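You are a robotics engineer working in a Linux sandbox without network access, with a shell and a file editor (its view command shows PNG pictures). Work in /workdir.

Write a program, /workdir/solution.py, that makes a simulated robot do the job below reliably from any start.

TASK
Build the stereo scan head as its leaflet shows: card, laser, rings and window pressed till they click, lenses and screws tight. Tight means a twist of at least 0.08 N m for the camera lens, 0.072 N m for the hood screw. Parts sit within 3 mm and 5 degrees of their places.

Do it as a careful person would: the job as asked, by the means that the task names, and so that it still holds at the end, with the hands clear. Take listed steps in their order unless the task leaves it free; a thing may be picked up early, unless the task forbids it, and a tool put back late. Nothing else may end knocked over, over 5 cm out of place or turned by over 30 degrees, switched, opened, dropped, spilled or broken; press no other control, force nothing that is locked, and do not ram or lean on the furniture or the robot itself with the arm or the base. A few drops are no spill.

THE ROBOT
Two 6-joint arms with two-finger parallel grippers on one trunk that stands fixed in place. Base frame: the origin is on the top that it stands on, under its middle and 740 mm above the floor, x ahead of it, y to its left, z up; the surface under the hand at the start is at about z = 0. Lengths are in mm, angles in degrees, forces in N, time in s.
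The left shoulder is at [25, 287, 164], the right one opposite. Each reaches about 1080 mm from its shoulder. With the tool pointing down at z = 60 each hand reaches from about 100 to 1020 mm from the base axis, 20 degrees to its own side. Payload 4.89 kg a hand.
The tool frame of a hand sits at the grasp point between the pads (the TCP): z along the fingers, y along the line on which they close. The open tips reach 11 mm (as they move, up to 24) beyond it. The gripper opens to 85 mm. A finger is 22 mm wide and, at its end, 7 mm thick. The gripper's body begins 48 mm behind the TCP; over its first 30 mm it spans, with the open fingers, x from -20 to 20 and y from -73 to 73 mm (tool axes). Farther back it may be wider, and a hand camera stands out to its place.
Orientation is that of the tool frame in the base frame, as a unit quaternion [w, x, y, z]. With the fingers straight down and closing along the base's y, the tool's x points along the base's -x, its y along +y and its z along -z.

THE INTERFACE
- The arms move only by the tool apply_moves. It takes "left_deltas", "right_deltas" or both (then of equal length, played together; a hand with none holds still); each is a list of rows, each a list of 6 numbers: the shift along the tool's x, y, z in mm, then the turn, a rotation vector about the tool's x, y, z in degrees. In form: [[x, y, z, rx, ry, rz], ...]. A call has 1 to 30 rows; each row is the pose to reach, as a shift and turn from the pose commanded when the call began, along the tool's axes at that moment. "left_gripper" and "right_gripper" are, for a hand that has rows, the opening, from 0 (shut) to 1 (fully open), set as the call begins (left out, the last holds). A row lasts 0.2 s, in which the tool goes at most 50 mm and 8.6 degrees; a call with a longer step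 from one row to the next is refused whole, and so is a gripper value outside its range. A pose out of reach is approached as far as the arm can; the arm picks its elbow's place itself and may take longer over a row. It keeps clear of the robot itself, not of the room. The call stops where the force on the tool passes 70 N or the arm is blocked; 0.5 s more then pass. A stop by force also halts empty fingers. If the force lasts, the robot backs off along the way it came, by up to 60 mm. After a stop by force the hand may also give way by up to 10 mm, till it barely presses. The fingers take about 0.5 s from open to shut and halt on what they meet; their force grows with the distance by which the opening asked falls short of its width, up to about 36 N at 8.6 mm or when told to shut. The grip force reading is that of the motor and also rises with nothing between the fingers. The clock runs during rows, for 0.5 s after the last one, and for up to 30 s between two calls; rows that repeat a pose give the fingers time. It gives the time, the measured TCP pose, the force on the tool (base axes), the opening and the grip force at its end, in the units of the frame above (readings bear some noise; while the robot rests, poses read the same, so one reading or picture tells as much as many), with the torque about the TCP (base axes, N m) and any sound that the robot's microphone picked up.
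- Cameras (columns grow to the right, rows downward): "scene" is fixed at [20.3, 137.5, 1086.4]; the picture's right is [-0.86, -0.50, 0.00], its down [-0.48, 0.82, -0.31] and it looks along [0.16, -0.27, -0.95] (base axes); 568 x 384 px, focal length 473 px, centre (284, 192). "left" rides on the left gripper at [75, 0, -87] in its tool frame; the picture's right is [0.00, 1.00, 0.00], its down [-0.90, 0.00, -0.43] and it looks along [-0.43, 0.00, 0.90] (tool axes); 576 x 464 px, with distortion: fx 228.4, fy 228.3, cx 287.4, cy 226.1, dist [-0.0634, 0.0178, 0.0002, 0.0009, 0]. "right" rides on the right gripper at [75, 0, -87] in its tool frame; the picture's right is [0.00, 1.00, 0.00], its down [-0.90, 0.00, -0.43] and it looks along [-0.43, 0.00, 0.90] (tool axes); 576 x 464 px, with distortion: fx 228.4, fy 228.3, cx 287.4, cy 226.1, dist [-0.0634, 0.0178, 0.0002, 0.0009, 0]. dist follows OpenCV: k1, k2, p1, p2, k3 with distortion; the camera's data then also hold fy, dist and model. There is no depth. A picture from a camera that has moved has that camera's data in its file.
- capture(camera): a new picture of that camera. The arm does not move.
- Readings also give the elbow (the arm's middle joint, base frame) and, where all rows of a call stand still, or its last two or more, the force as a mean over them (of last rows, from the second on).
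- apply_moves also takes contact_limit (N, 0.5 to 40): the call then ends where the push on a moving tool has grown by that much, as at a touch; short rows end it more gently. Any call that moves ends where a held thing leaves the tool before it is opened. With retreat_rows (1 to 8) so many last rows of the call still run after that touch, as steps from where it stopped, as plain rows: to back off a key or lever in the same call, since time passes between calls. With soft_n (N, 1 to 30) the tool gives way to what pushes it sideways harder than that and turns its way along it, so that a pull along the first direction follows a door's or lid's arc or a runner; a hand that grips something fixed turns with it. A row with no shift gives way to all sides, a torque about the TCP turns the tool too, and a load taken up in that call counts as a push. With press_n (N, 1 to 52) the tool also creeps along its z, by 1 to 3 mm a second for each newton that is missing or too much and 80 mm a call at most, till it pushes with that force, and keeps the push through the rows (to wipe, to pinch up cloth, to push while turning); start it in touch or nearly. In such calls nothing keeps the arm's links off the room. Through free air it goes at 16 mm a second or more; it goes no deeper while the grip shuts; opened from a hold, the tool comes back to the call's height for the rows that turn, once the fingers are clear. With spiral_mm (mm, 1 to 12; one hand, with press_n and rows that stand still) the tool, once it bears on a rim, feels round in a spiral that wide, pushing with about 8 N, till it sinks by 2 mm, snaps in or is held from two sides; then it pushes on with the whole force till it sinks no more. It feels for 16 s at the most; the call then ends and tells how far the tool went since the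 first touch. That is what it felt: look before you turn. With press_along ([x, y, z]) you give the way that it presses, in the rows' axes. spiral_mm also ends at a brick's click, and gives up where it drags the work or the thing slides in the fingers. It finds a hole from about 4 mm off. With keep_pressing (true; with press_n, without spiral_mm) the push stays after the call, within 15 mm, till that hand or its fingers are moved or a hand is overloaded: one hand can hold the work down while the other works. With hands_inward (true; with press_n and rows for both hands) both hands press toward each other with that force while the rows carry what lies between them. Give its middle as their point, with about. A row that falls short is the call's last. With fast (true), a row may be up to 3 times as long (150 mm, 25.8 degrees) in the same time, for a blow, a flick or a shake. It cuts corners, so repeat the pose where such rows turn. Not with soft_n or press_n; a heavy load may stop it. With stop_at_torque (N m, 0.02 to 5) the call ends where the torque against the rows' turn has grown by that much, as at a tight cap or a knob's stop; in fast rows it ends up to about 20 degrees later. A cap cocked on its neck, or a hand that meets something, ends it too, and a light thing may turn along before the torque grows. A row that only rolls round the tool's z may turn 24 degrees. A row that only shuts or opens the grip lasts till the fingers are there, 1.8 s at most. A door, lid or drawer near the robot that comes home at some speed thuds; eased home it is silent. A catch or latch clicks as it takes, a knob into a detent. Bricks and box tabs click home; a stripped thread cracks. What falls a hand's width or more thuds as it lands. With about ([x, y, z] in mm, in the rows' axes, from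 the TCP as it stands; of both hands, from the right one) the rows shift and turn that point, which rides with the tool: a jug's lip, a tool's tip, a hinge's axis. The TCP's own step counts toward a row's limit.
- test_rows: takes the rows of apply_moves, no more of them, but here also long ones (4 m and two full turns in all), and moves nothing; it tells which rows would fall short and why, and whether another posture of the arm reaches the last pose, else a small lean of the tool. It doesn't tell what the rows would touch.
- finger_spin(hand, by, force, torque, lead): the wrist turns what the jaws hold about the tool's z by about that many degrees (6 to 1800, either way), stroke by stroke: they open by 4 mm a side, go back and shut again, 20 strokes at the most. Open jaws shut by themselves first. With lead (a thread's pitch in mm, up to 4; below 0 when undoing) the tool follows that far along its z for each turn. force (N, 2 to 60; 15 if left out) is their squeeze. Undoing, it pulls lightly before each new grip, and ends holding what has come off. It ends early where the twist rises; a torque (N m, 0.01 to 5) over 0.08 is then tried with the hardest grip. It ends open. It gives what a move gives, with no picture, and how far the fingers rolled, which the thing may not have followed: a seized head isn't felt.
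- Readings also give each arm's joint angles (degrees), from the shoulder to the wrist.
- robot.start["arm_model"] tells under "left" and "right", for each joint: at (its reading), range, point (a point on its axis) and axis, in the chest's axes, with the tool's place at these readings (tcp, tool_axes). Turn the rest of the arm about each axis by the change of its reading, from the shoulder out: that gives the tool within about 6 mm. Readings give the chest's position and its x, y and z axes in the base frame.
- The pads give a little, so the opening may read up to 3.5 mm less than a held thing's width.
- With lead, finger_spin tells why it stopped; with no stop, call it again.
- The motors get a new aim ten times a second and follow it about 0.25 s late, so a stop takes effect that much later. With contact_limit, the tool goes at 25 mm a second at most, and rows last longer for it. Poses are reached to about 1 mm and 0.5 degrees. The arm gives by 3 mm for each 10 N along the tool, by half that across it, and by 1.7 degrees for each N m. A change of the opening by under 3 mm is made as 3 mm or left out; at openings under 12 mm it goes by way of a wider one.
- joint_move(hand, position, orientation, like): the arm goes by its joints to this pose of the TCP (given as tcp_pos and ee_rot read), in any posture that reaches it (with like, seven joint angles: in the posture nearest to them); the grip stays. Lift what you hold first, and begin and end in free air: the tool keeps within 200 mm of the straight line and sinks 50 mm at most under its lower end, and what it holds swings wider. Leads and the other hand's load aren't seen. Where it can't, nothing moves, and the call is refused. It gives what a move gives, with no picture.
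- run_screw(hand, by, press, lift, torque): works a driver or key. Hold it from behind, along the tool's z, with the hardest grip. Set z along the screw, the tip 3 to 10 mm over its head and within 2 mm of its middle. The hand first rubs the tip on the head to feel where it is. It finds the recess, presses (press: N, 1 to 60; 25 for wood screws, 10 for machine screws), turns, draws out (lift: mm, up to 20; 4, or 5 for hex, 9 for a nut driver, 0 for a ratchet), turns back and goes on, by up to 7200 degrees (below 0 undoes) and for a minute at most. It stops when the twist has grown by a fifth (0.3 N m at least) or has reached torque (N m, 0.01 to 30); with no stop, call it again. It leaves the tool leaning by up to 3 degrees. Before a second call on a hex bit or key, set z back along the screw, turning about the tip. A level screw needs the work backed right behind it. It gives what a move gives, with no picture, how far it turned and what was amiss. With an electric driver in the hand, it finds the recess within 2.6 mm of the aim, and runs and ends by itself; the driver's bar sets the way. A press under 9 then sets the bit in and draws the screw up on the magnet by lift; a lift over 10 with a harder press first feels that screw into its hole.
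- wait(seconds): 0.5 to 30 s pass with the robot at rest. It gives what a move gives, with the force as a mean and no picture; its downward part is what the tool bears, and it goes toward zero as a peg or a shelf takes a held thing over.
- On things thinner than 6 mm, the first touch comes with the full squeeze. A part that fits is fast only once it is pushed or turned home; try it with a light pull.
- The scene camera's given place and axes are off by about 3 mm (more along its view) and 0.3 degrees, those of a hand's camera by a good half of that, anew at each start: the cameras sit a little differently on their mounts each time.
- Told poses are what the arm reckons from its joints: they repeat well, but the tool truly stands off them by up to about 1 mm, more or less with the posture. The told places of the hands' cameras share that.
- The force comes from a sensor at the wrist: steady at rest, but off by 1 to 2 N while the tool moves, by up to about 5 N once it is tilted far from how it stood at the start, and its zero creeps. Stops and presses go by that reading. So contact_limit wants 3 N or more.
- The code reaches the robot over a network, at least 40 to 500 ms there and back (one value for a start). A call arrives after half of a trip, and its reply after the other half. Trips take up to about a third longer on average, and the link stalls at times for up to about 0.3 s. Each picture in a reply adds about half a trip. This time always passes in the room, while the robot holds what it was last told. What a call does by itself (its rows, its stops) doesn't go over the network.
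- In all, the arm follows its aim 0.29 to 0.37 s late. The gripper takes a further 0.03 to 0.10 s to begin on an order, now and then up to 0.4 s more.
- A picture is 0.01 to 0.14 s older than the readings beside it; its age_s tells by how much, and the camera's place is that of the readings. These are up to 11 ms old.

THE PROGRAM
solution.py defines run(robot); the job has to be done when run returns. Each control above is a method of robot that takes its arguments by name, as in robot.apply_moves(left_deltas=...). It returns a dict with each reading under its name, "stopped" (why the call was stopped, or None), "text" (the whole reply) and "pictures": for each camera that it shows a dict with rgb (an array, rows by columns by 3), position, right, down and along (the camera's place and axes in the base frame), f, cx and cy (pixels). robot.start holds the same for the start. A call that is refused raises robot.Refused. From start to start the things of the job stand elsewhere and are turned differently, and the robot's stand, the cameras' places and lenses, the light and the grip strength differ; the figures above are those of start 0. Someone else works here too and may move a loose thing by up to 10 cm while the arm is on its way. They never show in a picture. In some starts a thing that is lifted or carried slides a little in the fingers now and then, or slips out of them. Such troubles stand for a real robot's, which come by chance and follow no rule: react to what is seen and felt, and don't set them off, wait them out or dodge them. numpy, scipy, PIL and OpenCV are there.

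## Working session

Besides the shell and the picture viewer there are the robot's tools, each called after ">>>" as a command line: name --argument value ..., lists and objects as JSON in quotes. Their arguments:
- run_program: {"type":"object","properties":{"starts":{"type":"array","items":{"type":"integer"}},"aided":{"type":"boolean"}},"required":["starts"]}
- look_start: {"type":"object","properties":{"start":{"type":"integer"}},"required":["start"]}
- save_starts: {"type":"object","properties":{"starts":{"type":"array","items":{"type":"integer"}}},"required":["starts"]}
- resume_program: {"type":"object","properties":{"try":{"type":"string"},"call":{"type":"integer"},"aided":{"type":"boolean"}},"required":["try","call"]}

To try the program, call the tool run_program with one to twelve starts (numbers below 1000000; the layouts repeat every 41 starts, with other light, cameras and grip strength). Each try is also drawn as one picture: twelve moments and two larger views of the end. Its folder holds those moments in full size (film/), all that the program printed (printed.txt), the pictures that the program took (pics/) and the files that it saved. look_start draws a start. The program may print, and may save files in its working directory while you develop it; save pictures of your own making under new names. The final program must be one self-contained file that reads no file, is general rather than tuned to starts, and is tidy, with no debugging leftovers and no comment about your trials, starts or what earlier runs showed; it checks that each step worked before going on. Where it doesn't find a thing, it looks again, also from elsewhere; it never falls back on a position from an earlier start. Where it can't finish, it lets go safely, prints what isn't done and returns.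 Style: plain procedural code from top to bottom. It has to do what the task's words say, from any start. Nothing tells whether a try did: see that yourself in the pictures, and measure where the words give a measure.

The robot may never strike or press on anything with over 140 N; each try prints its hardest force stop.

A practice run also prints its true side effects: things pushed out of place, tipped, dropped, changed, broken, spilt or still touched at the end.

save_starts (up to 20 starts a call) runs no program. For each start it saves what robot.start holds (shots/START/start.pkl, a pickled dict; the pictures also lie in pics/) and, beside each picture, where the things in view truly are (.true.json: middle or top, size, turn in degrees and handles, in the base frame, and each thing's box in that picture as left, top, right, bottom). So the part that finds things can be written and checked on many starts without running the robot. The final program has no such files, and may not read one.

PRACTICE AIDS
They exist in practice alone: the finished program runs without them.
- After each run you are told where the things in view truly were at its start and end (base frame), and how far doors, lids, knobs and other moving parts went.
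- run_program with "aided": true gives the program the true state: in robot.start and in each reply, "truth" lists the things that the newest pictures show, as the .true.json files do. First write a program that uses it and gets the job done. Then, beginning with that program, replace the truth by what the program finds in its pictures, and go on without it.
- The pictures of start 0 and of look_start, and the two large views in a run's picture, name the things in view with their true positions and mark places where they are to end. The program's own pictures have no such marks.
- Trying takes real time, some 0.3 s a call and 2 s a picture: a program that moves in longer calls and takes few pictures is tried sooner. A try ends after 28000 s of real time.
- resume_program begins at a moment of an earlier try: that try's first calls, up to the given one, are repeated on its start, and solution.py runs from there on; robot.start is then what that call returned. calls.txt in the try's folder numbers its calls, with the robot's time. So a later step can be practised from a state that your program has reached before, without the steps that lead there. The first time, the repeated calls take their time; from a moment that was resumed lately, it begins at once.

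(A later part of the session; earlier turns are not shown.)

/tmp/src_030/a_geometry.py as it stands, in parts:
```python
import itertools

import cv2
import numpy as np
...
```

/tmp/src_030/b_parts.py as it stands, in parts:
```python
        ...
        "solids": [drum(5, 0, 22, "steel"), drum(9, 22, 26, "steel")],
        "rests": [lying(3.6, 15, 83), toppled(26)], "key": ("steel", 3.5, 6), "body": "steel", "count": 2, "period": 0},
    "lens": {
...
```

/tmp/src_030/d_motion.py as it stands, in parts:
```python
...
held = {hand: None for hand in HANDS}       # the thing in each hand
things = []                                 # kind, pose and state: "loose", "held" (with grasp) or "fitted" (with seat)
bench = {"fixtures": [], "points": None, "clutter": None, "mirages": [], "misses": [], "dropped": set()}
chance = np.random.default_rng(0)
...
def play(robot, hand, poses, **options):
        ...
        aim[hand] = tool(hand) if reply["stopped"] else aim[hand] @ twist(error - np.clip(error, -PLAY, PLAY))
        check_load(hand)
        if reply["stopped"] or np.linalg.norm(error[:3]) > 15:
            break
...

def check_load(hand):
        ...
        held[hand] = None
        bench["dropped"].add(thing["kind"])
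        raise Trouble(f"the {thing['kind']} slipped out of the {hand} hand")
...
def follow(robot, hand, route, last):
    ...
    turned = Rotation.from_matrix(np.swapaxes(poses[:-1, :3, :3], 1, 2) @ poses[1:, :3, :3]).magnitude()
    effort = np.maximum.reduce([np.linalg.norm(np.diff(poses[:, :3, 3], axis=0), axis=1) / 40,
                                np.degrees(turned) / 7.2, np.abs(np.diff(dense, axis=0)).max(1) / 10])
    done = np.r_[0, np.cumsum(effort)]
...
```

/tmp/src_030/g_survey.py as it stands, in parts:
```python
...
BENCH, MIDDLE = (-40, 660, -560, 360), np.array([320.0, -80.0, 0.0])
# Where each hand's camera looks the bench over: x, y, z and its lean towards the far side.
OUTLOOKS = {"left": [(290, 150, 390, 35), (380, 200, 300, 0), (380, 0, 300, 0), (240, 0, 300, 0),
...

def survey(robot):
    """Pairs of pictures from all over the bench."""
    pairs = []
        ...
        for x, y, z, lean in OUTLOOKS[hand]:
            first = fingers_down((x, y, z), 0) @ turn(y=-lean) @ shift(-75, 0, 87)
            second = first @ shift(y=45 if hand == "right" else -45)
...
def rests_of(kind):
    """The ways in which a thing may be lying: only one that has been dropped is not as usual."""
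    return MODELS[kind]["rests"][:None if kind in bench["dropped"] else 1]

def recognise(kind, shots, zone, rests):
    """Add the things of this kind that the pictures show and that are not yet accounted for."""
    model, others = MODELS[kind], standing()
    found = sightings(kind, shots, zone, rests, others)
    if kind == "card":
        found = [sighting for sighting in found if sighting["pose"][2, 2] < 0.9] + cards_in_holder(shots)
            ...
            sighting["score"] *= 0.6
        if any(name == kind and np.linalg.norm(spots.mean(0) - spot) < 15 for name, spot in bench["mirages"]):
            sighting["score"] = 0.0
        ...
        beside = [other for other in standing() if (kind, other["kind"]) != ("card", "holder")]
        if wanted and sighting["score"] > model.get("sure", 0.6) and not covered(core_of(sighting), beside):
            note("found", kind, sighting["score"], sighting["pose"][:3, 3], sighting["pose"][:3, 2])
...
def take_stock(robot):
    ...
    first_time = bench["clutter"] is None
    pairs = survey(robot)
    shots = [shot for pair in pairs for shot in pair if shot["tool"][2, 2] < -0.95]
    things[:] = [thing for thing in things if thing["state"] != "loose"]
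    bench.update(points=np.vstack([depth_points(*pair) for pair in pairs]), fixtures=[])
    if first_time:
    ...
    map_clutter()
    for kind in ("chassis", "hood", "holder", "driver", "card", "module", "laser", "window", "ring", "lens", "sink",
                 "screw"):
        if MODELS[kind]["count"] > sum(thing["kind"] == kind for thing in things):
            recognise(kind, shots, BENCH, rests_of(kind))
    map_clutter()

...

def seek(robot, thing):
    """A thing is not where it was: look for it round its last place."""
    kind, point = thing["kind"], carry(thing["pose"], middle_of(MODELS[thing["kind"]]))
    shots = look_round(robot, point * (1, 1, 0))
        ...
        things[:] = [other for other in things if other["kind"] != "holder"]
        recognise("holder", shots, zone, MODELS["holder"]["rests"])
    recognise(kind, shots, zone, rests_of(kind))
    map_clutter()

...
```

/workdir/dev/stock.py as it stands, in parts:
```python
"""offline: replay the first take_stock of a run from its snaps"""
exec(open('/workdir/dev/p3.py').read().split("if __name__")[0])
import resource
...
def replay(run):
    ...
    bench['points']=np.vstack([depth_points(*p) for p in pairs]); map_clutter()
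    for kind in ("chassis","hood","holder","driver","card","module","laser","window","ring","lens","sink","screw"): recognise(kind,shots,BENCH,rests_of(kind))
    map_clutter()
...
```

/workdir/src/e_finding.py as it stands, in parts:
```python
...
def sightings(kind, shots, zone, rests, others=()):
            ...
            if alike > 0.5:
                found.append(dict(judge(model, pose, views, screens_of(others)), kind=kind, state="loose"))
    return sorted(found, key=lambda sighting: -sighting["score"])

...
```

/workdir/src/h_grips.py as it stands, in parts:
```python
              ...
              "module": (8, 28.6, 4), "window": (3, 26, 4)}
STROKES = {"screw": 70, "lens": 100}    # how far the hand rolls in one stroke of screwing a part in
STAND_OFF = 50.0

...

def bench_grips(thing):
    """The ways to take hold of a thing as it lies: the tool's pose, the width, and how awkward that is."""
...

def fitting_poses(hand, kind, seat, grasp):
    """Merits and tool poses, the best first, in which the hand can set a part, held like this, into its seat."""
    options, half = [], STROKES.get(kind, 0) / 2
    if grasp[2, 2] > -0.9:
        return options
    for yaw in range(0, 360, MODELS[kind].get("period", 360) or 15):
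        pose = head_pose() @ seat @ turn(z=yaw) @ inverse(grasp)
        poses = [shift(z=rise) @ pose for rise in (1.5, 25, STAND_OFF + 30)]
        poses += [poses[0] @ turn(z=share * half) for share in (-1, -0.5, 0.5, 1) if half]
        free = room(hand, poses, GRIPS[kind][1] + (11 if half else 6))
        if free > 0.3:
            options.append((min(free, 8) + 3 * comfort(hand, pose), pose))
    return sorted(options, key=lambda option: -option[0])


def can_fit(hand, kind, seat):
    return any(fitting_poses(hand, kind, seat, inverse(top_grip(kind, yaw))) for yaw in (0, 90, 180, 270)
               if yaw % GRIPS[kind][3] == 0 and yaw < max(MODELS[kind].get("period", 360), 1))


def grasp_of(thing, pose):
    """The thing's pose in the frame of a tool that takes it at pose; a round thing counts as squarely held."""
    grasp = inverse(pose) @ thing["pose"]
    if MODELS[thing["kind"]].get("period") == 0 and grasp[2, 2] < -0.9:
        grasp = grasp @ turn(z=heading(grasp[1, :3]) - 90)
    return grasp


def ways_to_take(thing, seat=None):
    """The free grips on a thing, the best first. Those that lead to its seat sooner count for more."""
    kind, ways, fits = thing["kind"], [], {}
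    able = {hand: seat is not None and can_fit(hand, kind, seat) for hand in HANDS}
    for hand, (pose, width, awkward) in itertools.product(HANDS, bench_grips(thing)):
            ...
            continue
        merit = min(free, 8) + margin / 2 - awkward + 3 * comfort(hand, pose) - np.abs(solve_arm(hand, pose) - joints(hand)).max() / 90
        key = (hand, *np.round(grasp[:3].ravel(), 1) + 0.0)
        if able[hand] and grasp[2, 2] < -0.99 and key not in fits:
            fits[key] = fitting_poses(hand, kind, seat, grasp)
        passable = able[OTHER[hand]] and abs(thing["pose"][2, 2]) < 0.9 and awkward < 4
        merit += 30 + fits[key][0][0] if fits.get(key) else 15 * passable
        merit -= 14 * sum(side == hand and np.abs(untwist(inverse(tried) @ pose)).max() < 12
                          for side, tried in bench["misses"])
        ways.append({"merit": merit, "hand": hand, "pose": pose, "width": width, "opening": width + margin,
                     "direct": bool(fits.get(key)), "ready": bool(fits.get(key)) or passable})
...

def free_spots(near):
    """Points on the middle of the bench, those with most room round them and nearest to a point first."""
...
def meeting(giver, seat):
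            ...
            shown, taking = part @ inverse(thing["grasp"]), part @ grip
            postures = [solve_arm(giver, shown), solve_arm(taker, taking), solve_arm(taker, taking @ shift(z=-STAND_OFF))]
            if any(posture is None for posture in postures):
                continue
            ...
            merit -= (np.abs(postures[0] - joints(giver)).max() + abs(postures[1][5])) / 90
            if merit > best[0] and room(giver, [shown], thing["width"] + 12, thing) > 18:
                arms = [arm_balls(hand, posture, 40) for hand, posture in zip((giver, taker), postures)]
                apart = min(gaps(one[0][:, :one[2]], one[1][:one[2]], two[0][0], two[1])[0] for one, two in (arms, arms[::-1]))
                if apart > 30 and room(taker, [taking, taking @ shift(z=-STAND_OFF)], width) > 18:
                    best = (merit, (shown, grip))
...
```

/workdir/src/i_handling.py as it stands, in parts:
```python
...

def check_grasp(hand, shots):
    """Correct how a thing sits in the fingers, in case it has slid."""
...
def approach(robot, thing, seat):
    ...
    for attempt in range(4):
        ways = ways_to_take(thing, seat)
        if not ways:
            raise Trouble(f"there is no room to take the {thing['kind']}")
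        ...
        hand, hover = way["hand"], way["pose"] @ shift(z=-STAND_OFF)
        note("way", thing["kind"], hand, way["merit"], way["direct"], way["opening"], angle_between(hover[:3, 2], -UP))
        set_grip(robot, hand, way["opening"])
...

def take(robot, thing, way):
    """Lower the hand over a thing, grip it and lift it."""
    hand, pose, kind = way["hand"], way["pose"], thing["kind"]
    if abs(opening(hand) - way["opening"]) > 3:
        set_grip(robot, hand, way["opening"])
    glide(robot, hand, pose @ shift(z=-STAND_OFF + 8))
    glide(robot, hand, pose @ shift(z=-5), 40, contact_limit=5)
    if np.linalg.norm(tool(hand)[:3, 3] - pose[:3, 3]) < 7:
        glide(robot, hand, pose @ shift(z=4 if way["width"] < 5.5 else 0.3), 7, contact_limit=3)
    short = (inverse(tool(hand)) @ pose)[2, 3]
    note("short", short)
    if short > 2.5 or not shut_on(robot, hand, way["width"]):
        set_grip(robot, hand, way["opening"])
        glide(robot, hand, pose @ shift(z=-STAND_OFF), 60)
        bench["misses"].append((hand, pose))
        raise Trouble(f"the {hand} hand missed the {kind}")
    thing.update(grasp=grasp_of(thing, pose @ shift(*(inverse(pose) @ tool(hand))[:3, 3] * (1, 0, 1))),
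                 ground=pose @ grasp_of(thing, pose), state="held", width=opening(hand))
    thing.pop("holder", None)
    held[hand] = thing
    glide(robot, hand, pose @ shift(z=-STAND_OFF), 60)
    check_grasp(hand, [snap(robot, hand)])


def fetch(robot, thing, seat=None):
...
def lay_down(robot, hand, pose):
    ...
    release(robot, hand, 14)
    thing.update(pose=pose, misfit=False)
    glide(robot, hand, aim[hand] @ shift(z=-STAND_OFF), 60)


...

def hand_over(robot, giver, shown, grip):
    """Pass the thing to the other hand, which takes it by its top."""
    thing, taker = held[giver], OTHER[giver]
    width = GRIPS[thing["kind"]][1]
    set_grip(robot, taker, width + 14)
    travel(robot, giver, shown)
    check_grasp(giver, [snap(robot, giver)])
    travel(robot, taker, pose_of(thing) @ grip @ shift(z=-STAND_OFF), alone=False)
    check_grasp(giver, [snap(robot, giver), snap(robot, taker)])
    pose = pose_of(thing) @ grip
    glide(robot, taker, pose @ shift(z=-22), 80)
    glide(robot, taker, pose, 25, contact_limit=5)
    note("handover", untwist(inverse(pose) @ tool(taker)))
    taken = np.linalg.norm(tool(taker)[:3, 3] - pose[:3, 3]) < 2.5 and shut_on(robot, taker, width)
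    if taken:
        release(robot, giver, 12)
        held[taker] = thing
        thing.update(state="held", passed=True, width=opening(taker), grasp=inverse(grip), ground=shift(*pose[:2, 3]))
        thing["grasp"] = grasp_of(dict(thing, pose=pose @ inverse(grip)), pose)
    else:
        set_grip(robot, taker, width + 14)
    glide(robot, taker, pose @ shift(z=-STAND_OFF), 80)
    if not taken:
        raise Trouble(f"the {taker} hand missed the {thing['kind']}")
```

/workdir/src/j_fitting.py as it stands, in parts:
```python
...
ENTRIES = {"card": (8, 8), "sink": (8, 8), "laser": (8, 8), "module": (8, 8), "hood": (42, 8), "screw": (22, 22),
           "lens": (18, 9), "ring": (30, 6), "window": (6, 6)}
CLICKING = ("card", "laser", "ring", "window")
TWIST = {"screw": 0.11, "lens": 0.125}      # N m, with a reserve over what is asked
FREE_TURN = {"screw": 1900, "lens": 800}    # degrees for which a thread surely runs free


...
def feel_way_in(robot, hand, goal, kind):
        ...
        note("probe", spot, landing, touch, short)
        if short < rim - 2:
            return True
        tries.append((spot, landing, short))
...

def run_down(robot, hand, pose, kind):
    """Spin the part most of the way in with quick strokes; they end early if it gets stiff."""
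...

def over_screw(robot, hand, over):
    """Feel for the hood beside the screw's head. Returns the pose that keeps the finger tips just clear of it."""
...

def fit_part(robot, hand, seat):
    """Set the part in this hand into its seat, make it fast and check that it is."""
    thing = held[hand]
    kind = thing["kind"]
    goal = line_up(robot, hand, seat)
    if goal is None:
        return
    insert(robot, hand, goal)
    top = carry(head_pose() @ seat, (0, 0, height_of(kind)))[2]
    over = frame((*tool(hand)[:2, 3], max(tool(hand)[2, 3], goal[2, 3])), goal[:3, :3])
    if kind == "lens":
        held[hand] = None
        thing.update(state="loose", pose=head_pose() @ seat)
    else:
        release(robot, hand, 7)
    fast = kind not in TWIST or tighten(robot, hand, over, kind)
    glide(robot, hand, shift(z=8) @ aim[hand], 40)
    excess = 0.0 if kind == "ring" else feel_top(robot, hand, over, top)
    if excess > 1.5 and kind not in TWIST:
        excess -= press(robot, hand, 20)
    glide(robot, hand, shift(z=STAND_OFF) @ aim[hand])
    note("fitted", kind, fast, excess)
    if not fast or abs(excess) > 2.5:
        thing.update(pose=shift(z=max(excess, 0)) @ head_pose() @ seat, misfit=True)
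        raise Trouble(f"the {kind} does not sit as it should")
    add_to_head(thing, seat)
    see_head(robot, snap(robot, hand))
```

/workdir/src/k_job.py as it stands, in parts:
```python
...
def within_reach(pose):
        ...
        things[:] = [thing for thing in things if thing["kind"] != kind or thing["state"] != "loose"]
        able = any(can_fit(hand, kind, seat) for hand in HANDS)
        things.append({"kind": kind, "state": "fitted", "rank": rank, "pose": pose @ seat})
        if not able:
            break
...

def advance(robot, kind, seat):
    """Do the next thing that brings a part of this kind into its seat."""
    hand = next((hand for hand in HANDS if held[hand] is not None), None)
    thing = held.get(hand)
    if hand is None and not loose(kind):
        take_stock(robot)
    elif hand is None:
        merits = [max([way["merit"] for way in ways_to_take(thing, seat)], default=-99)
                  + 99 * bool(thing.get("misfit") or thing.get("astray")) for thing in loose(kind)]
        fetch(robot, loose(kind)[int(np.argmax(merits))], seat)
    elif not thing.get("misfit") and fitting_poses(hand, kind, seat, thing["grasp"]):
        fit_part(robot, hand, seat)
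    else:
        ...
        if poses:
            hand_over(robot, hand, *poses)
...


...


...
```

```bash
cd /workdir && cat > /tmp/e2.py <<'E'
import sys; sys.path.insert(0,'/workdir/dev')
from ed import *
ed('a_geometry.py','import itertools\n','import itertools\nimport re\n')
ed('b_parts.py','"rests": [lying(3.6, 15, 83), toppled(26)]','"rests": [lying(3.6, 15, 83), shift(), toppled(26)]')
# ---- motion
ed('d_motion.py',
'"dropped": set()}','"upset": set()}',
'''        check_load(hand)
''','''        check_load(robot, hand, reply["stopped"] or "")
''',
'''    effort = np.maximum.reduce([np.linalg.norm(np.diff(poses[:, :3, 3], axis=0), axis=1) / 40,
''','''    stride = 40 if held[hand] is None else 26
    effort = np.maximum.reduce([np.linalg.norm(np.diff(poses[:, :3, 3], axis=0), axis=1) / stride,
''',
'''things = []                                 # kind, pose and state: "loose", "held" (with grasp) or "fitted" (with seat)
''','''things = []                                 # kind, pose and state: loose, held, started (on its thread) or fitted
''')
defn('d_motion.py','check_load','''
def check_load(robot, hand, stop):
    """Notice when the thing has slipped out of the fingers, or nearly."""
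    thing = held[hand]
    if thing is not None and "left the tool" in stop:
        take_in(robot.wait(seconds=1.5))
    if thing is not None and opening(hand) < max(0.6 * thing["width"] - 1, 1.0):
        thing.update(pose=pose_of(thing), state="loose", astray=True)
        held[hand] = None
        bench["upset"].add(thing["kind"])
        raise Trouble(f"the {thing['kind']} slipped out of the {hand} hand")
    if thing is not None and "left the tool" in stop:
        thing["misfit"] = True
        raise Trouble(f"the {thing['kind']} slid in the {hand} hand")
''')
# ---- finding
ed('e_finding.py','''                found.append(dict(judge(model, pose, views, screens_of(others)), kind=kind, state="loose"))
''','''                sighting = judge(model, pose, views, screens_of(others))
                if 0.4 < sighting["score"] < 0.7:
                    again = judge(model, sighting["pose"], views, screens_of(others), (8, 5, 3, 2))
                    sighting = max(sighting, again, key=lambda result: result["score"])
                found.append(dict(sighting, kind=kind, state="loose"))
''')
ed('g_survey.py',
'''def survey(robot):
    """Pairs of pictures from all over the bench."""''','''def survey(robot, scatter):
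    """Pairs of pictures from all over the bench, taken up to scatter (mm) beside the outlooks."""''',
'''            first = fingers_down((x, y, z), 0) @''','''            first = fingers_down((x, y, z) + chance.uniform(-scatter, scatter, 3) * (1, 1, 0), 0) @''',
'pairs = survey(robot)','pairs = survey(robot, 0 if first_time else 45)',
'''only one that has been dropped is not as usual."""''','''only one that has been dropped or put down is not as usual."""''',
'bench["dropped"]','bench["upset"]',
'''def recognise(kind, shots, zone, rests):
    """Add the things of this kind that the pictures show and that are not yet accounted for."""
    model, others = MODELS[kind], standing()
    found = sightings(kind, shots, zone, rests, others)
''','''def recognise(kind, shots, zone, doubt=0.0):
    """Add the things of this kind that the pictures show and that are not yet accounted for."""
    model, others = MODELS[kind], standing()
    found = sightings(kind, shots, zone, rests_of(kind), others)
''',
'''        if any(name == kind and np.linalg.norm(spots.mean(0) - spot) < 15 for name, spot in bench["mirages"]):''',
'''        if sum(name == kind and np.linalg.norm(spots.mean(0) - spot) < 18 for name, spot in bench["mirages"]) > 1:''',
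'''sighting["score"] > model.get("sure", 0.6) and not''','''sighting["score"] > model.get("sure", 0.6) - doubt and not''',
'''    things[:] = [thing for thing in things if thing["state"] != "loose"]
''','''    things[:] = [thing for thing in things if thing["state"] != "loose" or thing.get("misfit") and not thing.get("astray")]
''',
'''    for kind in ("chassis", "hood", "holder", "driver", "card", "module", "laser", "window", "ring", "lens", "sink",
                 "screw"):
        if MODELS[kind]["count"] > sum(thing["kind"] == kind for thing in things):
            recognise(kind, shots, BENCH, rests_of(kind))
''','''    for doubt, kind in itertools.product((0.0, 0.13), EASIEST_FIRST):
        if MODELS[kind]["count"] > sum(thing["kind"] == kind for thing in things):
            recognise(kind, shots, BENCH, doubt)
''',
'''# Where each hand's camera looks''','''EASIEST_FIRST = "chassis hood holder driver card module laser window ring lens sink screw".split()
# Where each hand's camera looks''',
'''        recognise("holder", shots, zone, MODELS["holder"]["rests"])
    recognise(kind, shots, zone, rests_of(kind))
''','''        recognise("holder", shots, zone)
    recognise(kind, shots, zone)
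''')
# ---- grips
ed('h_grips.py','''STROKES = {"screw": 70, "lens": 100}    # how far the hand rolls in one stroke of screwing a part in
''','')
defn('h_grips.py','bench_grips','''
def holds_on(thing):
    """Where the fingers can pinch a thing as it lies: point, heading, width, bite, and how awkward that is."""
    kind, pose = thing["kind"], thing["pose"]
    tip, width, offset, step = GRIPS[kind]
    length = height_of(kind)
    turns = [heading(pose[:3, 0]) + yaw for yaw in range(0, 360, step)]
    if pose[2, 2] > 0.9:
        bite = min(8.0, (length - tip) / 2)
        return [(carry(pose, (along, offset, tip + bite)), yaw, width, bite, abs(along) / 10)
                for along in ((0, -35, 35) if kind in ("hood", "chassis") else (0,)) for yaw in turns]
    along, width, tip = SIDE_GRIPS.get(kind, (0, width, 0))
    if pose[2, 2] < -0.9:
        return [(carry(pose, (0, 0, min(length / 2, 10))), yaw, width, 4.0, 0) for yaw in turns]
    point, middle, yaw = carry(pose, (0, 0, along)), carry(pose, (0, 0, length / 2)), heading(pose[:3, 2])
    return [hold for flip in (0, 180) for hold in ((point, yaw + flip, width, point[2] - tip, flip / 60),
                                                   (middle, yaw + flip + 90, length, middle[2] - min(tip, 2), 16))]


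def bench_grips(thing):
    """The ways to take hold of a thing as it lies: the tool's pose, the width, and how awkward that is."""
    holds = holds_on(thing)
    slanting = itertools.product((-20, 20, -40, 40), holds[::3 if len(holds) > 12 else 1])
    return [(pinch(point, yaw, width, lean, bite), width, awkward + (lean != 0) * 3 + abs(lean) / 6)
            for lean, (point, yaw, width, bite, awkward) in [*[(0, hold) for hold in holds], *slanting]]
''')
defn('h_grips.py','fitting_poses','''
def fitting_poses(hand, kind, seat, grasp):
    """Merits and tool poses, the best first, in which the hand can set a part, held like this, into its seat."""
    options = []
    if grasp[2, 2] > -0.9:
        return options
    for yaw in range(0, 360, MODELS[kind].get("period", 360) or 15):
        pose = head_pose() @ seat @ turn(z=yaw) @ inverse(grasp)
        free = room(hand, [shift(z=rise) @ pose for rise in (1.5, 25, STAND_OFF + 30)], GRIPS[kind][1] + 6)
        if free > 0.3:
            options.append((min(free, 8) + 3 * comfort(hand, pose), pose))
    return sorted(options, key=lambda option: -option[0])


def turning_room(hand, kind, seat):
    """How far the hand can roll either way round a threaded part in its seat, and its pose midway."""
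    rolls, free = np.arange(-160, 161, 5), True
    started = [thing for thing in things if thing["state"] == "started"]
    for rise in (STAND_OFF + 30, 25, 1.5):
        postures = [solve_arm(hand, shift(z=rise) @ head_pose() @ seat @ top_grip(kind, yaw)) for yaw in (0, 180)]
        postures = np.array([np.r_[posture[:5], roll] for posture in postures if posture is not None for roll in rolls])
        if not len(postures):
            return 0, None
        free &= clearance(hand, postures[:len(rolls)], GRIPS[kind][1] + 11, None, started, None) > 0.3
    runs = ndimage.label(free)[0]
    if not runs.any():
        return 0, None
    longest = rolls[runs == np.bincount(runs)[1:].argmax() + 1]
    pose = place_arm(hand, np.r_[postures[0, :5], longest.mean()])[0][0]
    return min(np.ptp(longest) / 2, 90), shift(z=-rise) @ pose
''')
defn('h_grips.py','grasp_of','''
def grasp_of(thing, pose):
    """The thing's pose in the frame of a tool that takes it at pose; a round thing counts as squarely held."""
    grasp = inverse(pose) @ thing["pose"]
    if MODELS[thing["kind"]].get("period") == 0 and grasp[2, 2] < -0.9:
        grasp = grasp @ turn(z=heading(grasp[1, :3]) - 90)
    return grasp


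def misses_with(hand, grasp):
    return sum(side == hand and np.abs(untwist(inverse(tried) @ grasp)).max() < 10 for side, tried in bench["misses"])
''')
ed('h_grips.py',
'''        merit = min(free, 8) + margin / 2 - awkward + 3 * comfort(hand, pose) - np.abs(solve_arm(hand, pose) - joints(hand)).max() / 90
''','''        merit = min(free, 8) + margin / 2 - awkward + 3 * comfort(hand, pose) - 14 * misses_with(hand, grasp)
        merit -= np.abs(solve_arm(hand, pose) - joints(hand)).max() / 90
''',
'''abs(thing["pose"][2, 2]) < 0.9 and awkward < 4''','''thing["pose"][2, 2] < 0.9 and awkward < 4''',
'''        merit -= 14 * sum(side == hand and np.abs(untwist(inverse(tried) @ pose)).max() < 12
                          for side, tried in bench["misses"])
''','',
'''def free_spots(near):''','''def rough_ways(thing):
    """Slanting, off-centre grips that get a thing out of a tight spot, the best first."""
    dice, holds, ways = np.random.default_rng(0), holds_on(thing), []
    swivel = 0 if thing["kind"] in ("chassis", "hood", "card") else 35
    for hand in HANDS * 400:
        point, yaw, width, bite, _ = holds[dice.integers(len(holds))]
        skew, lean, aside = dice.uniform(-1, 1, 3) * (swivel, 45, 8)
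        pose = pinch(carry(shift(*point) @ turn(z=yaw + skew), (aside, 0, 0)), yaw + skew, width, lean, bite)
        wide = min(width / np.cos(np.radians(skew)) + 22 * np.tan(np.radians(abs(skew))) + 8, 85)
        if room(hand, [pose @ shift(z=-STAND_OFF)], wide) > 3:
            free = room(hand, [pose @ shift(z=-back) for back in (0, 12, 25)], wide, skip=[thing])
            settled = shift(*point) @ turn(z=skew) @ shift(*-point) @ thing["pose"]
            merit = 2 * min(free, 5) - abs(skew) / 12 - abs(lean) / 15 - abs(aside) / 3
            merit -= 14 * misses_with(hand, grasp_of(thing, pose))
            if free > -4:
                ways.append({"merit": merit, "hand": hand, "pose": pose, "width": width, "opening": wide, "settled": settled})
    return sorted(ways, key=lambda way: -way["merit"])


def free_spots(near):''',
'''            postures = [solve_arm(giver, shown), solve_arm(taker, taking), solve_arm(taker, taking @ shift(z=-STAND_OFF))]
''','''            shown_back, taking_back = shown @ shift(z=-STAND_OFF), taking @ shift(z=-STAND_OFF)
            postures = [*map(solve_arm, (giver, taker) * 2, (shown, taking, shown_back, taking_back))]
''',
'room(giver, [shown], thing["width"] + 12, thing) > 18','room(giver, [shown, shown_back], thing["width"] + 12, thing) > 18',
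'[taking, taking @ shift(z=-STAND_OFF)], width) > 18','[taking, taking_back], width) > 18')
# ---- handling
defn('i_handling.py','check_grasp','')
ed('i_handling.py',
'''        ways = ways_to_take(thing, seat)
        if not ways:''','''        ways = ways_to_take(thing, seat) or rough_ways(thing)
        if not ways:''',
'way["merit"], way["direct"], way["opening"]','way["merit"], way.get("direct", "rough"), way["opening"]',
'''        seek(robot, thing)
    else:
        take''','''        bench["mirages"].append((thing["kind"], core_of(thing).mean(0)))
        seek(robot, thing)
    else:
        take''',
'''    thing.update(pose=pose, misfit=False)
''','''    thing.update(pose=pose, misfit=False)
    bench["upset"].add(thing["kind"])
''')
defn('i_handling.py','shut_on','''
def shut_on(robot, hand, width, leeway=2.0):
    """Close the fingers. Tells whether they met something of that width."""
    set_grip(robot, hand, 0)
    if opening(hand) > width + 2:
        play(robot, hand, [aim[hand]] * 2)
    return max(width - 1.5 - leeway, 2) < opening(hand) < width + leeway
''')
defn('i_handling.py','take','''
def take(robot, thing, way):
    """Lower the hand over a thing, grip it and lift it. After a rough grip it has to be taken afresh."""
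    hand, pose, rough = way["hand"], way["pose"], "settled" in way
    if abs(opening(hand) - way["opening"]) > 3:
        set_grip(robot, hand, way["opening"])
    glide(robot, hand, pose @ shift(z=-STAND_OFF + 8))
    glide(robot, hand, pose @ shift(z=-5), 40, contact_limit=5)
    if np.linalg.norm(tool(hand)[:3, 3] - pose[:3, 3]) < 7:
        glide(robot, hand, pose @ shift(z=4 if way["width"] < 5.5 else 0.3), 7, contact_limit=3)
    short = (inverse(tool(hand)) @ pose)[2, 3]
    note("short", short)
    if short > 2.5 or not shut_on(robot, hand, way["width"], 6 if rough else 2):
        set_grip(robot, hand, way["opening"])
        glide(robot, hand, pose @ shift(z=-STAND_OFF), 60)
        bench["misses"].append((hand, grasp_of(thing, pose)))
        raise Trouble(f"the {hand} hand missed the {thing['kind']}")
    thing.update(pose=way.get("settled", thing["pose"]), misfit=rough or thing.get("misfit"))
    thing.update(grasp=grasp_of(thing, pose @ shift(*(inverse(pose) @ tool(hand))[:3, 3] * (1, 0, 1))),
                 ground=pose @ grasp_of(thing, pose), state="held", width=opening(hand))
    thing.pop("holder", None)
    held[hand] = thing
    glide(robot, hand, pose @ shift(z=-STAND_OFF), 60)
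''')
defn('i_handling.py','hand_over','''
def hand_over(robot, giver, shown, grip):
    """Pass the thing to the other hand, which takes it by its top."""
    thing, taker = held[giver], OTHER[giver]
    width = GRIPS[thing["kind"]][1]
    set_grip(robot, taker, width + 14)
    travel(robot, giver, shown)
    travel(robot, taker, pose_of(thing) @ grip @ shift(z=-STAND_OFF), alone=False)
    pose = pose_of(thing) @ grip
    glide(robot, taker, pose @ shift(z=-22), 80)
    glide(robot, taker, pose, 25, contact_limit=5)
    note("handover", untwist(inverse(pose) @ tool(taker)))
    if np.linalg.norm(tool(taker)[:3, 3] - pose[:3, 3]) > 2.5 or not shut_on(robot, taker, width):
        set_grip(robot, taker, width + 14)
        glide(robot, taker, pose @ shift(z=-STAND_OFF), 80)
        thing["misfit"] = True
        raise Trouble(f"the {taker} hand missed the {thing['kind']}")
    lag = (inverse(tool(taker)) @ pose_of(thing) @ grip)[:3, 3] * (1, 0, 1)
    release(robot, giver, 12)
    held[taker] = thing
    thing.update(state="held", width=opening(taker), ground=shift(*pose[:2, 3]), misfit=thing["kind"] == "sink",
                 grasp=shift(*lag) @ grasp_of(dict(thing, pose=inverse(grip)), shift()))
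    glide(robot, giver, aim[giver] @ shift(z=-STAND_OFF), 60)
''')
# ---- fitting
ed('j_fitting.py','"lens": (18, 9)','"lens": (18, 12)',
'''TWIST = {"screw": 0.11, "lens": 0.125}      # N m, with a reserve over what is asked
FREE_TURN = {"screw": 1900, "lens": 800}    # degrees for which a thread surely runs free
''','''TWIST = {"screw": 0.11, "lens": 0.12}       # N m, with a reserve over what is asked
''',
'''        if short < rim - 2:
''','''        if short < (11 if kind in TWIST else rim - 2):
''')
defn('j_fitting.py','line_up','''
def line_up(robot, hand, goals, rise, asides=(0,)):
    """Bring the hand over the first of the poses that goals() gives, and look at the head.

    Returns that pose as the picture has corrected it, or None if there is none.
    """
    goal = None
    for _ in range(4):
        poses = goals()
        near = [pose for pose in poses if goal is not None and np.abs(untwist(inverse(goal) @ pose)).max() < 6]
        if near or not poses:
            return near[0] if near else None
        goal = poses[0]
        hovers = [shift(z=rise) @ goal @ shift(y=aside) for aside in asides]
        travel(robot, hand, max(hovers, key=lambda hover: min(room(hand, [hover], opening(hand), held[hand]), 12)))
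        see_head(robot, snap(robot, hand))
    raise Trouble("the head does not keep still")
''')
for f in('roll','run_down','stroke','over_screw','tighten'): defn('j_fitting.py',f,'')
defn('j_fitting.py','fit_part','''
def fit_part(robot, hand, seat):
    """Set the part in this hand into its seat and check that it sits there; a threaded one is only started."""
    thing = held[hand]
    kind = thing["kind"]
    goal = line_up(robot, hand, lambda: [pose for _, pose in fitting_poses(hand, kind, seat, thing["grasp"])],
                   ENTRIES[kind][0] + (38 if seat[2, 3] < DECK and kind != "hood" else 28),
                   (115, -115, 80, -80, 0) if kind == "hood" else (0,))
    if goal is None:
        return
    insert(robot, hand, goal)
    release(robot, hand, 7)
    glide(robot, hand, shift(z=8) @ aim[hand], 40)
    excess = 0.0
    if kind not in (*TWIST, "ring"):
        top = carry(head_pose() @ seat, (-8, 0, HOOD_TOP) if kind == "hood" else (0, 0, height_of(kind)))
        excess = feel_top(robot, hand, frame(top, goal[:3, :3]), top[2])
    if excess > 1.5:
        excess -= press(robot, hand, 20)
    glide(robot, hand, shift(z=STAND_OFF) @ aim[hand])
    note("fitted", kind, excess)
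    thing["pose"] = shift(z=max(excess, 0)) @ head_pose() @ seat
    if abs(excess) > 2.5:
        thing["misfit"] = True
        raise Trouble(f"the {kind} does not sit as it should")
    if kind in TWIST:
        thing.update(state="started", hand=hand, rounds=0)
    else:
        add_to_head(thing, seat)
        see_head(robot, snap(robot, hand))


# ---------------------------------------------------------------- screwing a part in with the fingers

def roll(robot, hand, pose, angle, pause=0, **options):
    """After a pause of so many rows, roll the tool about its z to this angle from pose."""
    start = untwist(inverse(pose) @ aim[hand])[5]
    angles = [start] * pause + list(np.linspace(start, angle, int(abs(angle - start) / 23.5) + 2)[1:])
    play(robot, hand, [pose @ turn(z=angle) for angle in angles], **options)


def run_down(robot, hand, pose, half):
    """Spin a screw most of the way in with quick strokes; should it get stiff, the pads slip on it."""
    for _ in range(int(2100 / (2 * half))):
        roll(robot, hand, pose, -half, 2, **{hand + "_gripper": 0.2})
        roll(robot, hand, pose, half, 2, **{hand + "_gripper": 0.0})
        if opening(hand) < 3:
            break
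    set_grip(robot, hand, 16)


def stroke(robot, hand, pose, kind, start, by):
    """From this roll angle, turn the part on by so many degrees. Returns why that ended early, if it did."""
    roll(robot, hand, pose, start)
    reply = take_in(robot.finger_spin(hand=hand, by=float(by), torque=TWIST[kind], lead=0.01))
    aim[hand] = pose @ turn(z=untwist(inverse(pose) @ tool(hand))[5])
    if np.linalg.norm(tool(hand)[:3, 3] - pose[:3, 3]) > 0.9:
        play(robot, hand, [aim[hand]])
    if reply["stopped"]:
        note("spin", reply["stopped"], untwist(inverse(pose) @ tool(hand)))
    return reply["stopped"] or ""


def is_tight(stop):
    """Whether a stroke that ended for this reason met enough twist."""
    return "rose to the torque" in stop or any(float(twist) > 0.088 for twist in re.findall(r"([\\d.]+) N m", stop))


def reach_round(robot, hand, over, kind):
    """Lower the fingers round a started part; by a screw they stay just clear of the hood. Returns the pose."""
    if kind == "screw":
        feel_top(robot, hand, over, head_pose()[2, 3] + ROOF, 16)
        return frame((*over[:2, 3], tool(hand)[2, 3] + 0.5), over[:3, :3])
    glide(robot, hand, shift(z=22) @ over, 80)
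    glide(robot, hand, over, 25, contact_limit=4)
    return aim[hand] if tool(hand)[2, 3] > over[2, 3] + 3 else over


def screw_in(robot, hand, over, half, thing):
    """Turn a part in till two strokes in a row meet the twist. Returns why the last one ended."""
    kind, stop, firm = thing["kind"], "", 0
    pose = reach_round(robot, hand, over, kind)
    if kind == "screw" and thing["rounds"] == 1:
        run_down(robot, hand, pose, half)
    for count in range(int(1500 / (2 * half)) + 3):
        if kind == "screw" and (stop or count == 0):
            pose = reach_round(robot, hand, over, kind)
        stop = stroke(robot, hand, pose, kind, *((-20, 40) if firm else (-half, 2 * half)))
        firm = firm + 1 if is_tight(stop) else 0
        if firm == 2 or "hold nothing" in stop:
            break
    note("strokes", count, half)
    return stop


def tighten(robot, thing, seat):
    """Screw a started part in, and check that it is tight and has gone right down."""
    kind = thing["kind"]
    hand = max(HANDS, key=lambda hand: min(turning_room(hand, kind, seat)[0], 30) + 8 * (hand == thing["hand"]))
    if turning_room(hand, kind, seat)[0] < 10:
        raise Trouble(f"there is no room to turn the {kind}")
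    set_grip(robot, hand, GRIPS[kind][1] + 9)
    over = line_up(robot, hand, lambda: [turning_room(hand, kind, seat)[1]], STAND_OFF)
    thing.update(pose=head_pose() @ seat, rounds=thing["rounds"] + 1)
    stop = screw_in(robot, hand, over, turning_room(hand, kind, seat)[0], thing)
    glide(robot, hand, shift(z=8) @ aim[hand], 40)
    excess = feel_top(robot, hand, over, carry(thing["pose"], (0, 0, height_of(kind)))[2])
    glide(robot, hand, shift(z=STAND_OFF) @ aim[hand])
    note("tightened", kind, stop, excess)
    if excess < -2.8:
        thing.update(state="loose", astray=True)
    elif excess > 2.2 and thing["rounds"] > 1:
        thing.update(state="loose", misfit=True, pose=shift(z=excess) @ thing["pose"])
    if not is_tight(stop) or not -2.8 <= excess < 1.8:
        raise Trouble(f"the {kind} is not tight")
    add_to_head(thing, seat)
    see_head(robot, snap(robot, hand))
''')
# ---- job
ed('k_job.py','''        able = any(can_fit(hand, kind, seat) for hand in HANDS)
''','''        able = any(can_fit(hand, kind, seat) for hand in HANDS)
        able = able and (kind not in TWIST or max(turning_room(hand, kind, seat)[0] for hand in HANDS) >= 25)
''')
defn('k_job.py','advance','''
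def advance(robot, kind, seat):
    """Do the next thing that brings a part of this kind into its seat."""
    hand = next((hand for hand in HANDS if held[hand] is not None), None)
    thing = held.get(hand) or next((thing for thing in things if thing["state"] == "started"), None)
    if thing is None and not loose(kind):
        take_stock(robot)
    elif thing is None:
        merits = [max([way["merit"] for way in ways_to_take(thing, seat)], default=-99)
                  + 199 * bool(thing.get("misfit") or thing.get("astray")) for thing in loose(kind)]
        fetch(robot, loose(kind)[int(np.argmax(merits))], seat)
    elif hand is None:
        tighten(robot, thing, seat)
    elif not thing.get("misfit") and fitting_poses(hand, kind, seat, thing["grasp"]):
        fit_part(robot, hand, seat)
    elif not thing.get("misfit") and (poses := meeting(hand, seat)):
        hand_over(robot, hand, *poses)
    else:
        if not thing.get("misfit"):
            bench["misses"].append((hand, thing["grasp"]))
        put_aside(robot, hand, lambda pose: any(
            way["ready"] for way in ways_to_take(dict(thing, pose=pose, state="loose"), seat)))
''')
defn('k_job.py','do_step','''
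def do_step(robot, kind, seat):
    """Work at one step till it is done, recovering from what goes wrong on the way. Tells whether it is."""
    done, troubles, bench["misses"] = len(fitted()), 0, []
    for _ in range(36):
        try:
            if troubles >= 3 and not any(held.values()):
                troubles = 0
                take_stock(robot)
            elif kind == "chassis":
                set_up_chassis(robot)
            else:
                advance(robot, kind, seat)
        except (Trouble, robot.Refused) as trouble:
            troubles += 1
            print(f"{trouble}; trying again")
            note("TROUBLE", trouble)
        if len(fitted()) > done:
            return True
    return False
''')
E
python3 /tmp/e2.py && sed -i 's/recognise(kind,shots,BENCH,rests_of(kind))/recognise(kind,shots,BENCH)/' dev/stock.py && cat > /tmp/t1.py <<'E'
exec(open('/workdir/dev/off.py').read())
state('030_start11','7'); bench['upset']=set(); bench['misses']=[]
t=loose('screw')[0]; t0=time.time()
print(ways_to_take(t,STEPS[7][1]))
for w in rough_ways(t)[:5]: print(w['hand'],round(w['merit'],1),w['width'],round(w['opening']),round(angle_between(w['pose'][:3,2],-UP)),room(w['hand'],[w['pose']],w['opening'],skip=[t]))
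print(time.time()-t0)
for r in ('030_start11','030_start6','030_start5','030_start7'):
    state(r,'6'); bench['misses']=[]
    print(r,[(k[:3],[turning_room(h,k,s)[0] for h in HANDS],[can_fit(h,k,s) for h in HANDS]) for k,s in STEPS if k in TWIST])
state('030_start7','9'); bench['misses']=[]
t=loose('lens')[0]; t['pose']=shift(474,-156,0)@turn(z=90)@MODELS['lens']['rests'][0]
print(len(ways_to_take(t,STEPS[9][1])))
for w in rough_ways(t)[:5]: print(w['hand'],round(w['merit'],1),w['width'],round(w['opening']),round(angle_between(w['pose'][:3,2],-UP)),room(w['hand'],[w['pose']],w['opening'],skip=[t]))
E
python3 /tmp/t1.py & python3 dev/stock.py 030_start0; wait
```

```text
[]
right 7.1 26.0 37 26 6.544206472616974
right 7.0 26.0 38 26 11.172360453229143
right 6.9 26.0 35 34 6.7874061171190405
right 6.9 26.0 38 33 7.293278223779666
right 6.8 26.0 35 27 9.238037950570849
1.3185386657714844
030_start11 [('scr', [np.float64(42.5), np.float64(42.5)], [True, True]), ('scr', [np.float64(42.5), np.float64(42.5)], [True, True]), ('len', [90, 90], [True, True]), ('len', [90, 90], [True, True])]
030_start6 [('scr', [np.float64(42.5), np.float64(42.5)], [True, True]), ('scr', [np.float64(42.5), np.float64(42.5)], [True, True]), ('len', [90, 90], [True, True]), ('len', [90, 90], [True, True])]
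030_start5 [('scr', [np.float64(42.5), np.float64(40.0)], [True, True]), ('scr', [np.float64(42.5), np.float64(42.5)], [True, True]), ('len', [90, 90], [True, True]), ('len', [90, 90], [True, True])]
030_start7 [('scr', [np.float64(42.5), np.float64(42.5)], [True, True]), ('scr', [np.float64(42.5), np.float64(42.5)], [True, True]), ('len', [90, 90], [True, True]), ('len', [90, 90], [True, True])]
10
right 8.8 41.0 52 4 16.53759582714637
left 8.5 41.0 50 3 15.034248698284642
left 8.4 41.0 51 0 4.725755502990616
right 8.2 41.0 49 15 14.505587968945793
right 8.2 41.0 55 11 5.687558089189298
030_start0 15 cha0.86*1 hoo0.80*1 hol0.82*3 dri0.81*2 car0.50*1 mod0.79*0 mod0.77*0 las0.79*3 win0.82*3 rin0.76*0 len0.90*1 len0.81*1 sin0.71*2 scr0.71*1 scr0.70*1 25s 320 MB
```

```bash
cd /workdir; ls; wc -l src/*.py dev/*; cat solution.py; cat dev/drive.py; cat dev/dbg.py; free -m
```

```text
dev
pics
runs
shots
solution.py
src
start0
v
     1 src/a0_note.py
   164 src/a_geometry.py
   136 src/b_parts.py
   177 src/c_vision.py
   338 src/d_motion.py
   205 src/e_finding.py
    58 src/f_clutter.py
   222 src/g_survey.py
   200 src/h_grips.py
   166 src/i_handling.py
   225 src/j_fitting.py
   121 src/k_job.py
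    59 dev/base0.py
    65 dev/dbg.py
    16 dev/drive.py
    18 dev/e1.py
    42 dev/e2.py
    41 dev/e3.py
    14 dev/ed.py
     2 dev/full.py
    16 dev/hv.py
     3 dev/lg
    54 dev/lib.py
    45 dev/m1.py
    31 dev/m2.py
    10 dev/m3.py
    29 dev/m4.py
     1 dev/m8.pkl
     1 dev/m8b.pkl
    17 dev/off.py
    16 dev/p1.py
    21 dev/p2.py
    29 dev/p3.py
    22 dev/rep
    11 dev/show.py
    40 dev/sim.py
     4 dev/sm
    19 dev/stock.py
    15 dev/survey0.py
     3 dev/t.py
    28 dev/vw.py
    51 dev/x1.py
    62 dev/x2.py
  2798 total
exec(open('/workdir/dev/dbg.py').read())
exec(open('/workdir/dev/drive.py').read())
_ts=take_stock; CNT=[0]
def take_stock(robot):
    CNT[0]+=1
    if CNT[0]>3: raise SystemExit('too many surveys')
    _ts(robot)
_ds=do_step
def do_step(robot,kind,seat):
    i=len(fitted()); log('=====',i,kind,robot.n); ok=_ds(robot,kind,seat); save_state(robot,f'{i}'); return ok
_run=run
def run(robot):
    t=time.time(); _run(Spy(robot)); note('cpu',time.process_time(),'real',time.time()-t)
def resume(robot,path,last=99):
    robot=Spy(robot); take_in(robot.start); load_state(robot,path)
    steps=[("chassis", shift()), *STEPS][len(fitted()):last+1]
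    while steps and do_step(robot,*steps[0]): steps.pop(0)
    clear_hands(robot); print('left',[k for k,_ in steps])
"""development wrapper: logging robot, truth helpers"""
exec(open('/workdir/dev/lib.py').read())
NAMES={'scan head chassis':'chassis','copper heat sink':'sink','camera module':'module','scan head hood':'hood','circuit card':'card','laser module':'laser','camera lens':'lens','lamp ring':'ring','laser window':'window','cross screwdriver':'driver','hood screw':'screw','card and screw holder':'holder'}
STD=('clock','left_tcp','right_tcp','left_ee','right_ee','left_ft','right_ft','left_wrist','right_wrist','left_width','right_width','left_finger','right_finger','left_joint','right_joint','left_elbow','right_elbow','chest','left joints allow','right joints allow')
LOG=open('log.txt','a',buffering=1)
def log(*a): print(*a,file=LOG)
SHOTS=[]; TRUTH={}
class Spy:
    def __init__(s,r): s.r=r; s.start=r.start; s.Refused=r.Refused; s.n=0
    def __getattr__(s,name):
        f=getattr(s.r,name)
        def call(**k):
            s.n+=1; r=f(**k)
            if 'truth' in r: TRUTH['last']=r['truth']
            if name in('capture','test_rows'): return r
            hs=[h for h in HANDS if h+'_deltas' in k or k.get('hand')==h] or HANDS
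            extra=' | '.join(l for l in r['text'].split('\n') if not l.startswith(STD) and not l.startswith('truth'))
            opts={a:(len(b) if a.endswith('deltas') else b) for a,b in k.items()}
            log(f"#{s.n} {r['clock']} {name} {opts}",*[f"{h[0]}:{r[h+'_tcp_pos']} F{r[h+'_ft_force']} w{r[h+'_width']}" for h in hs],extra,'STOP:'+str(r['stopped']) if r['stopped'] else '')
            return r
        return call
_snap=snap
def snap(robot,hand):
    s=_snap(robot,hand); s['n']=robot.n; s['tools']={h:tool(h) for h in HANDS}; s['openings']={h:opening(h) for h in HANDS}
    s['by']=sys._getframe(1).f_code.co_name; s['truth']=TRUTH.get('last'); s['mount']={h:mount[h].copy() for h in HANDS}
    os.makedirs('sh',exist_ok=True); pickle.dump(s,open(f"sh/{robot.n:04d}.pkl",'wb'))
    log(f"#{robot.n} snap {hand} by {s['by']}")
    return s
def fmt(T): return f"{T[:3,3]} z{T[:3,2].round(3).tolist()} yaw {heading(T[:3,0]):.1f}"
def truth_of(start):
    seen={}
    for c in ['scene','left','right']:
        for t in json.load(open(f'/workdir/shots/{start}/pics/000_{c}.true.json'))['things']: seen[(t['name'],tuple(t['centre']))]=t
    return list(seen.values())
def wedge(x,y,yaw):
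    T=shift(x,y,0)@turn(z=yaw+90)
    return (T@shift(-96.5,0,0)@turn(y=27),[block(20,420,0,297,x=10)])
def save_state(robot,tag):
    pickle.dump(dict(n=robot.n,things=things,held={h:next((i for i,t in enumerate(things) if t is held[h]),None) for h in HANDS},mount=mount,aim=aim,bench=bench),open(f'state_{tag}.pkl','wb')); log('STATE',tag,'call',robot.n)
def load_state(robot,path):
    d=pickle.load(open(path,'rb')); things[:]=d['things']; mount.update(d['mount']); aim.update(d['aim']); bench.update(d['bench']); robot.n=d['n']
    for h in HANDS: held[h]=None if d['held'][h] is None else things[d['held'][h]]
    if fitted(): add_to_head(fitted()[-1],fitted()[-1]['seat'])
def note(*a): log('  >',*[np.round(x,2) if isinstance(x,(float,np.floating,np.ndarray)) else x for x in a])
def truth_list():
    t=TRUTH.get('last') or []
    return t['things'] if isinstance(t,dict) else t
def audit():
    """compare beliefs with the newest truth"""
    out=[]
    for t in things:
        c=carry(pose_of(t),(0,0,max(s['middle'][2]+s['half'][2] for s in MODELS[t['kind']]['solids'])/2))
        m=[u for u in truth_list() if NAMES.get(u['name'])==t['kind']]
        if m:
            u=min(m,key=lambda u:np.linalg.norm(c-u['centre'])); d=np.array(u['centre'])-c
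            if t['state']=='held': log('  TRUE held',t['kind'],'off in tool axes',np.round(tool(next(h for h in HANDS if held[h] is t))[:3,:3].T@d,1),'tilt',u['tilt'],'believed',round(angle_between(pose_of(t)[:3,2],UP),1))
_snap2=snap
def snap(robot,hand):
    s=_snap(robot,hand); s['n']=robot.n; s['tools']={h:tool(h) for h in HANDS}; s['openings']={h:opening(h) for h in HANDS}
    s['by']=sys._getframe(1).f_code.co_name; s['truth']=TRUTH.get('last'); s['mount']={h:mount[h].copy() for h in HANDS}
    s['things']=[dict(t,pose=pose_of(t)) for t in things]
    os.makedirs('sh',exist_ok=True); pickle.dump(s,open(f"sh/{robot.n:04d}.pkl",'wb'))
    log(f"#{robot.n} snap {hand} by {s['by']}")
    if held[hand] and 'last' in TRUTH: audit()
    return s
               total        used        free      shared  buff/cache   available
Mem:            3984         328        3283          13         598        3656
Swap:              0           0           0
```

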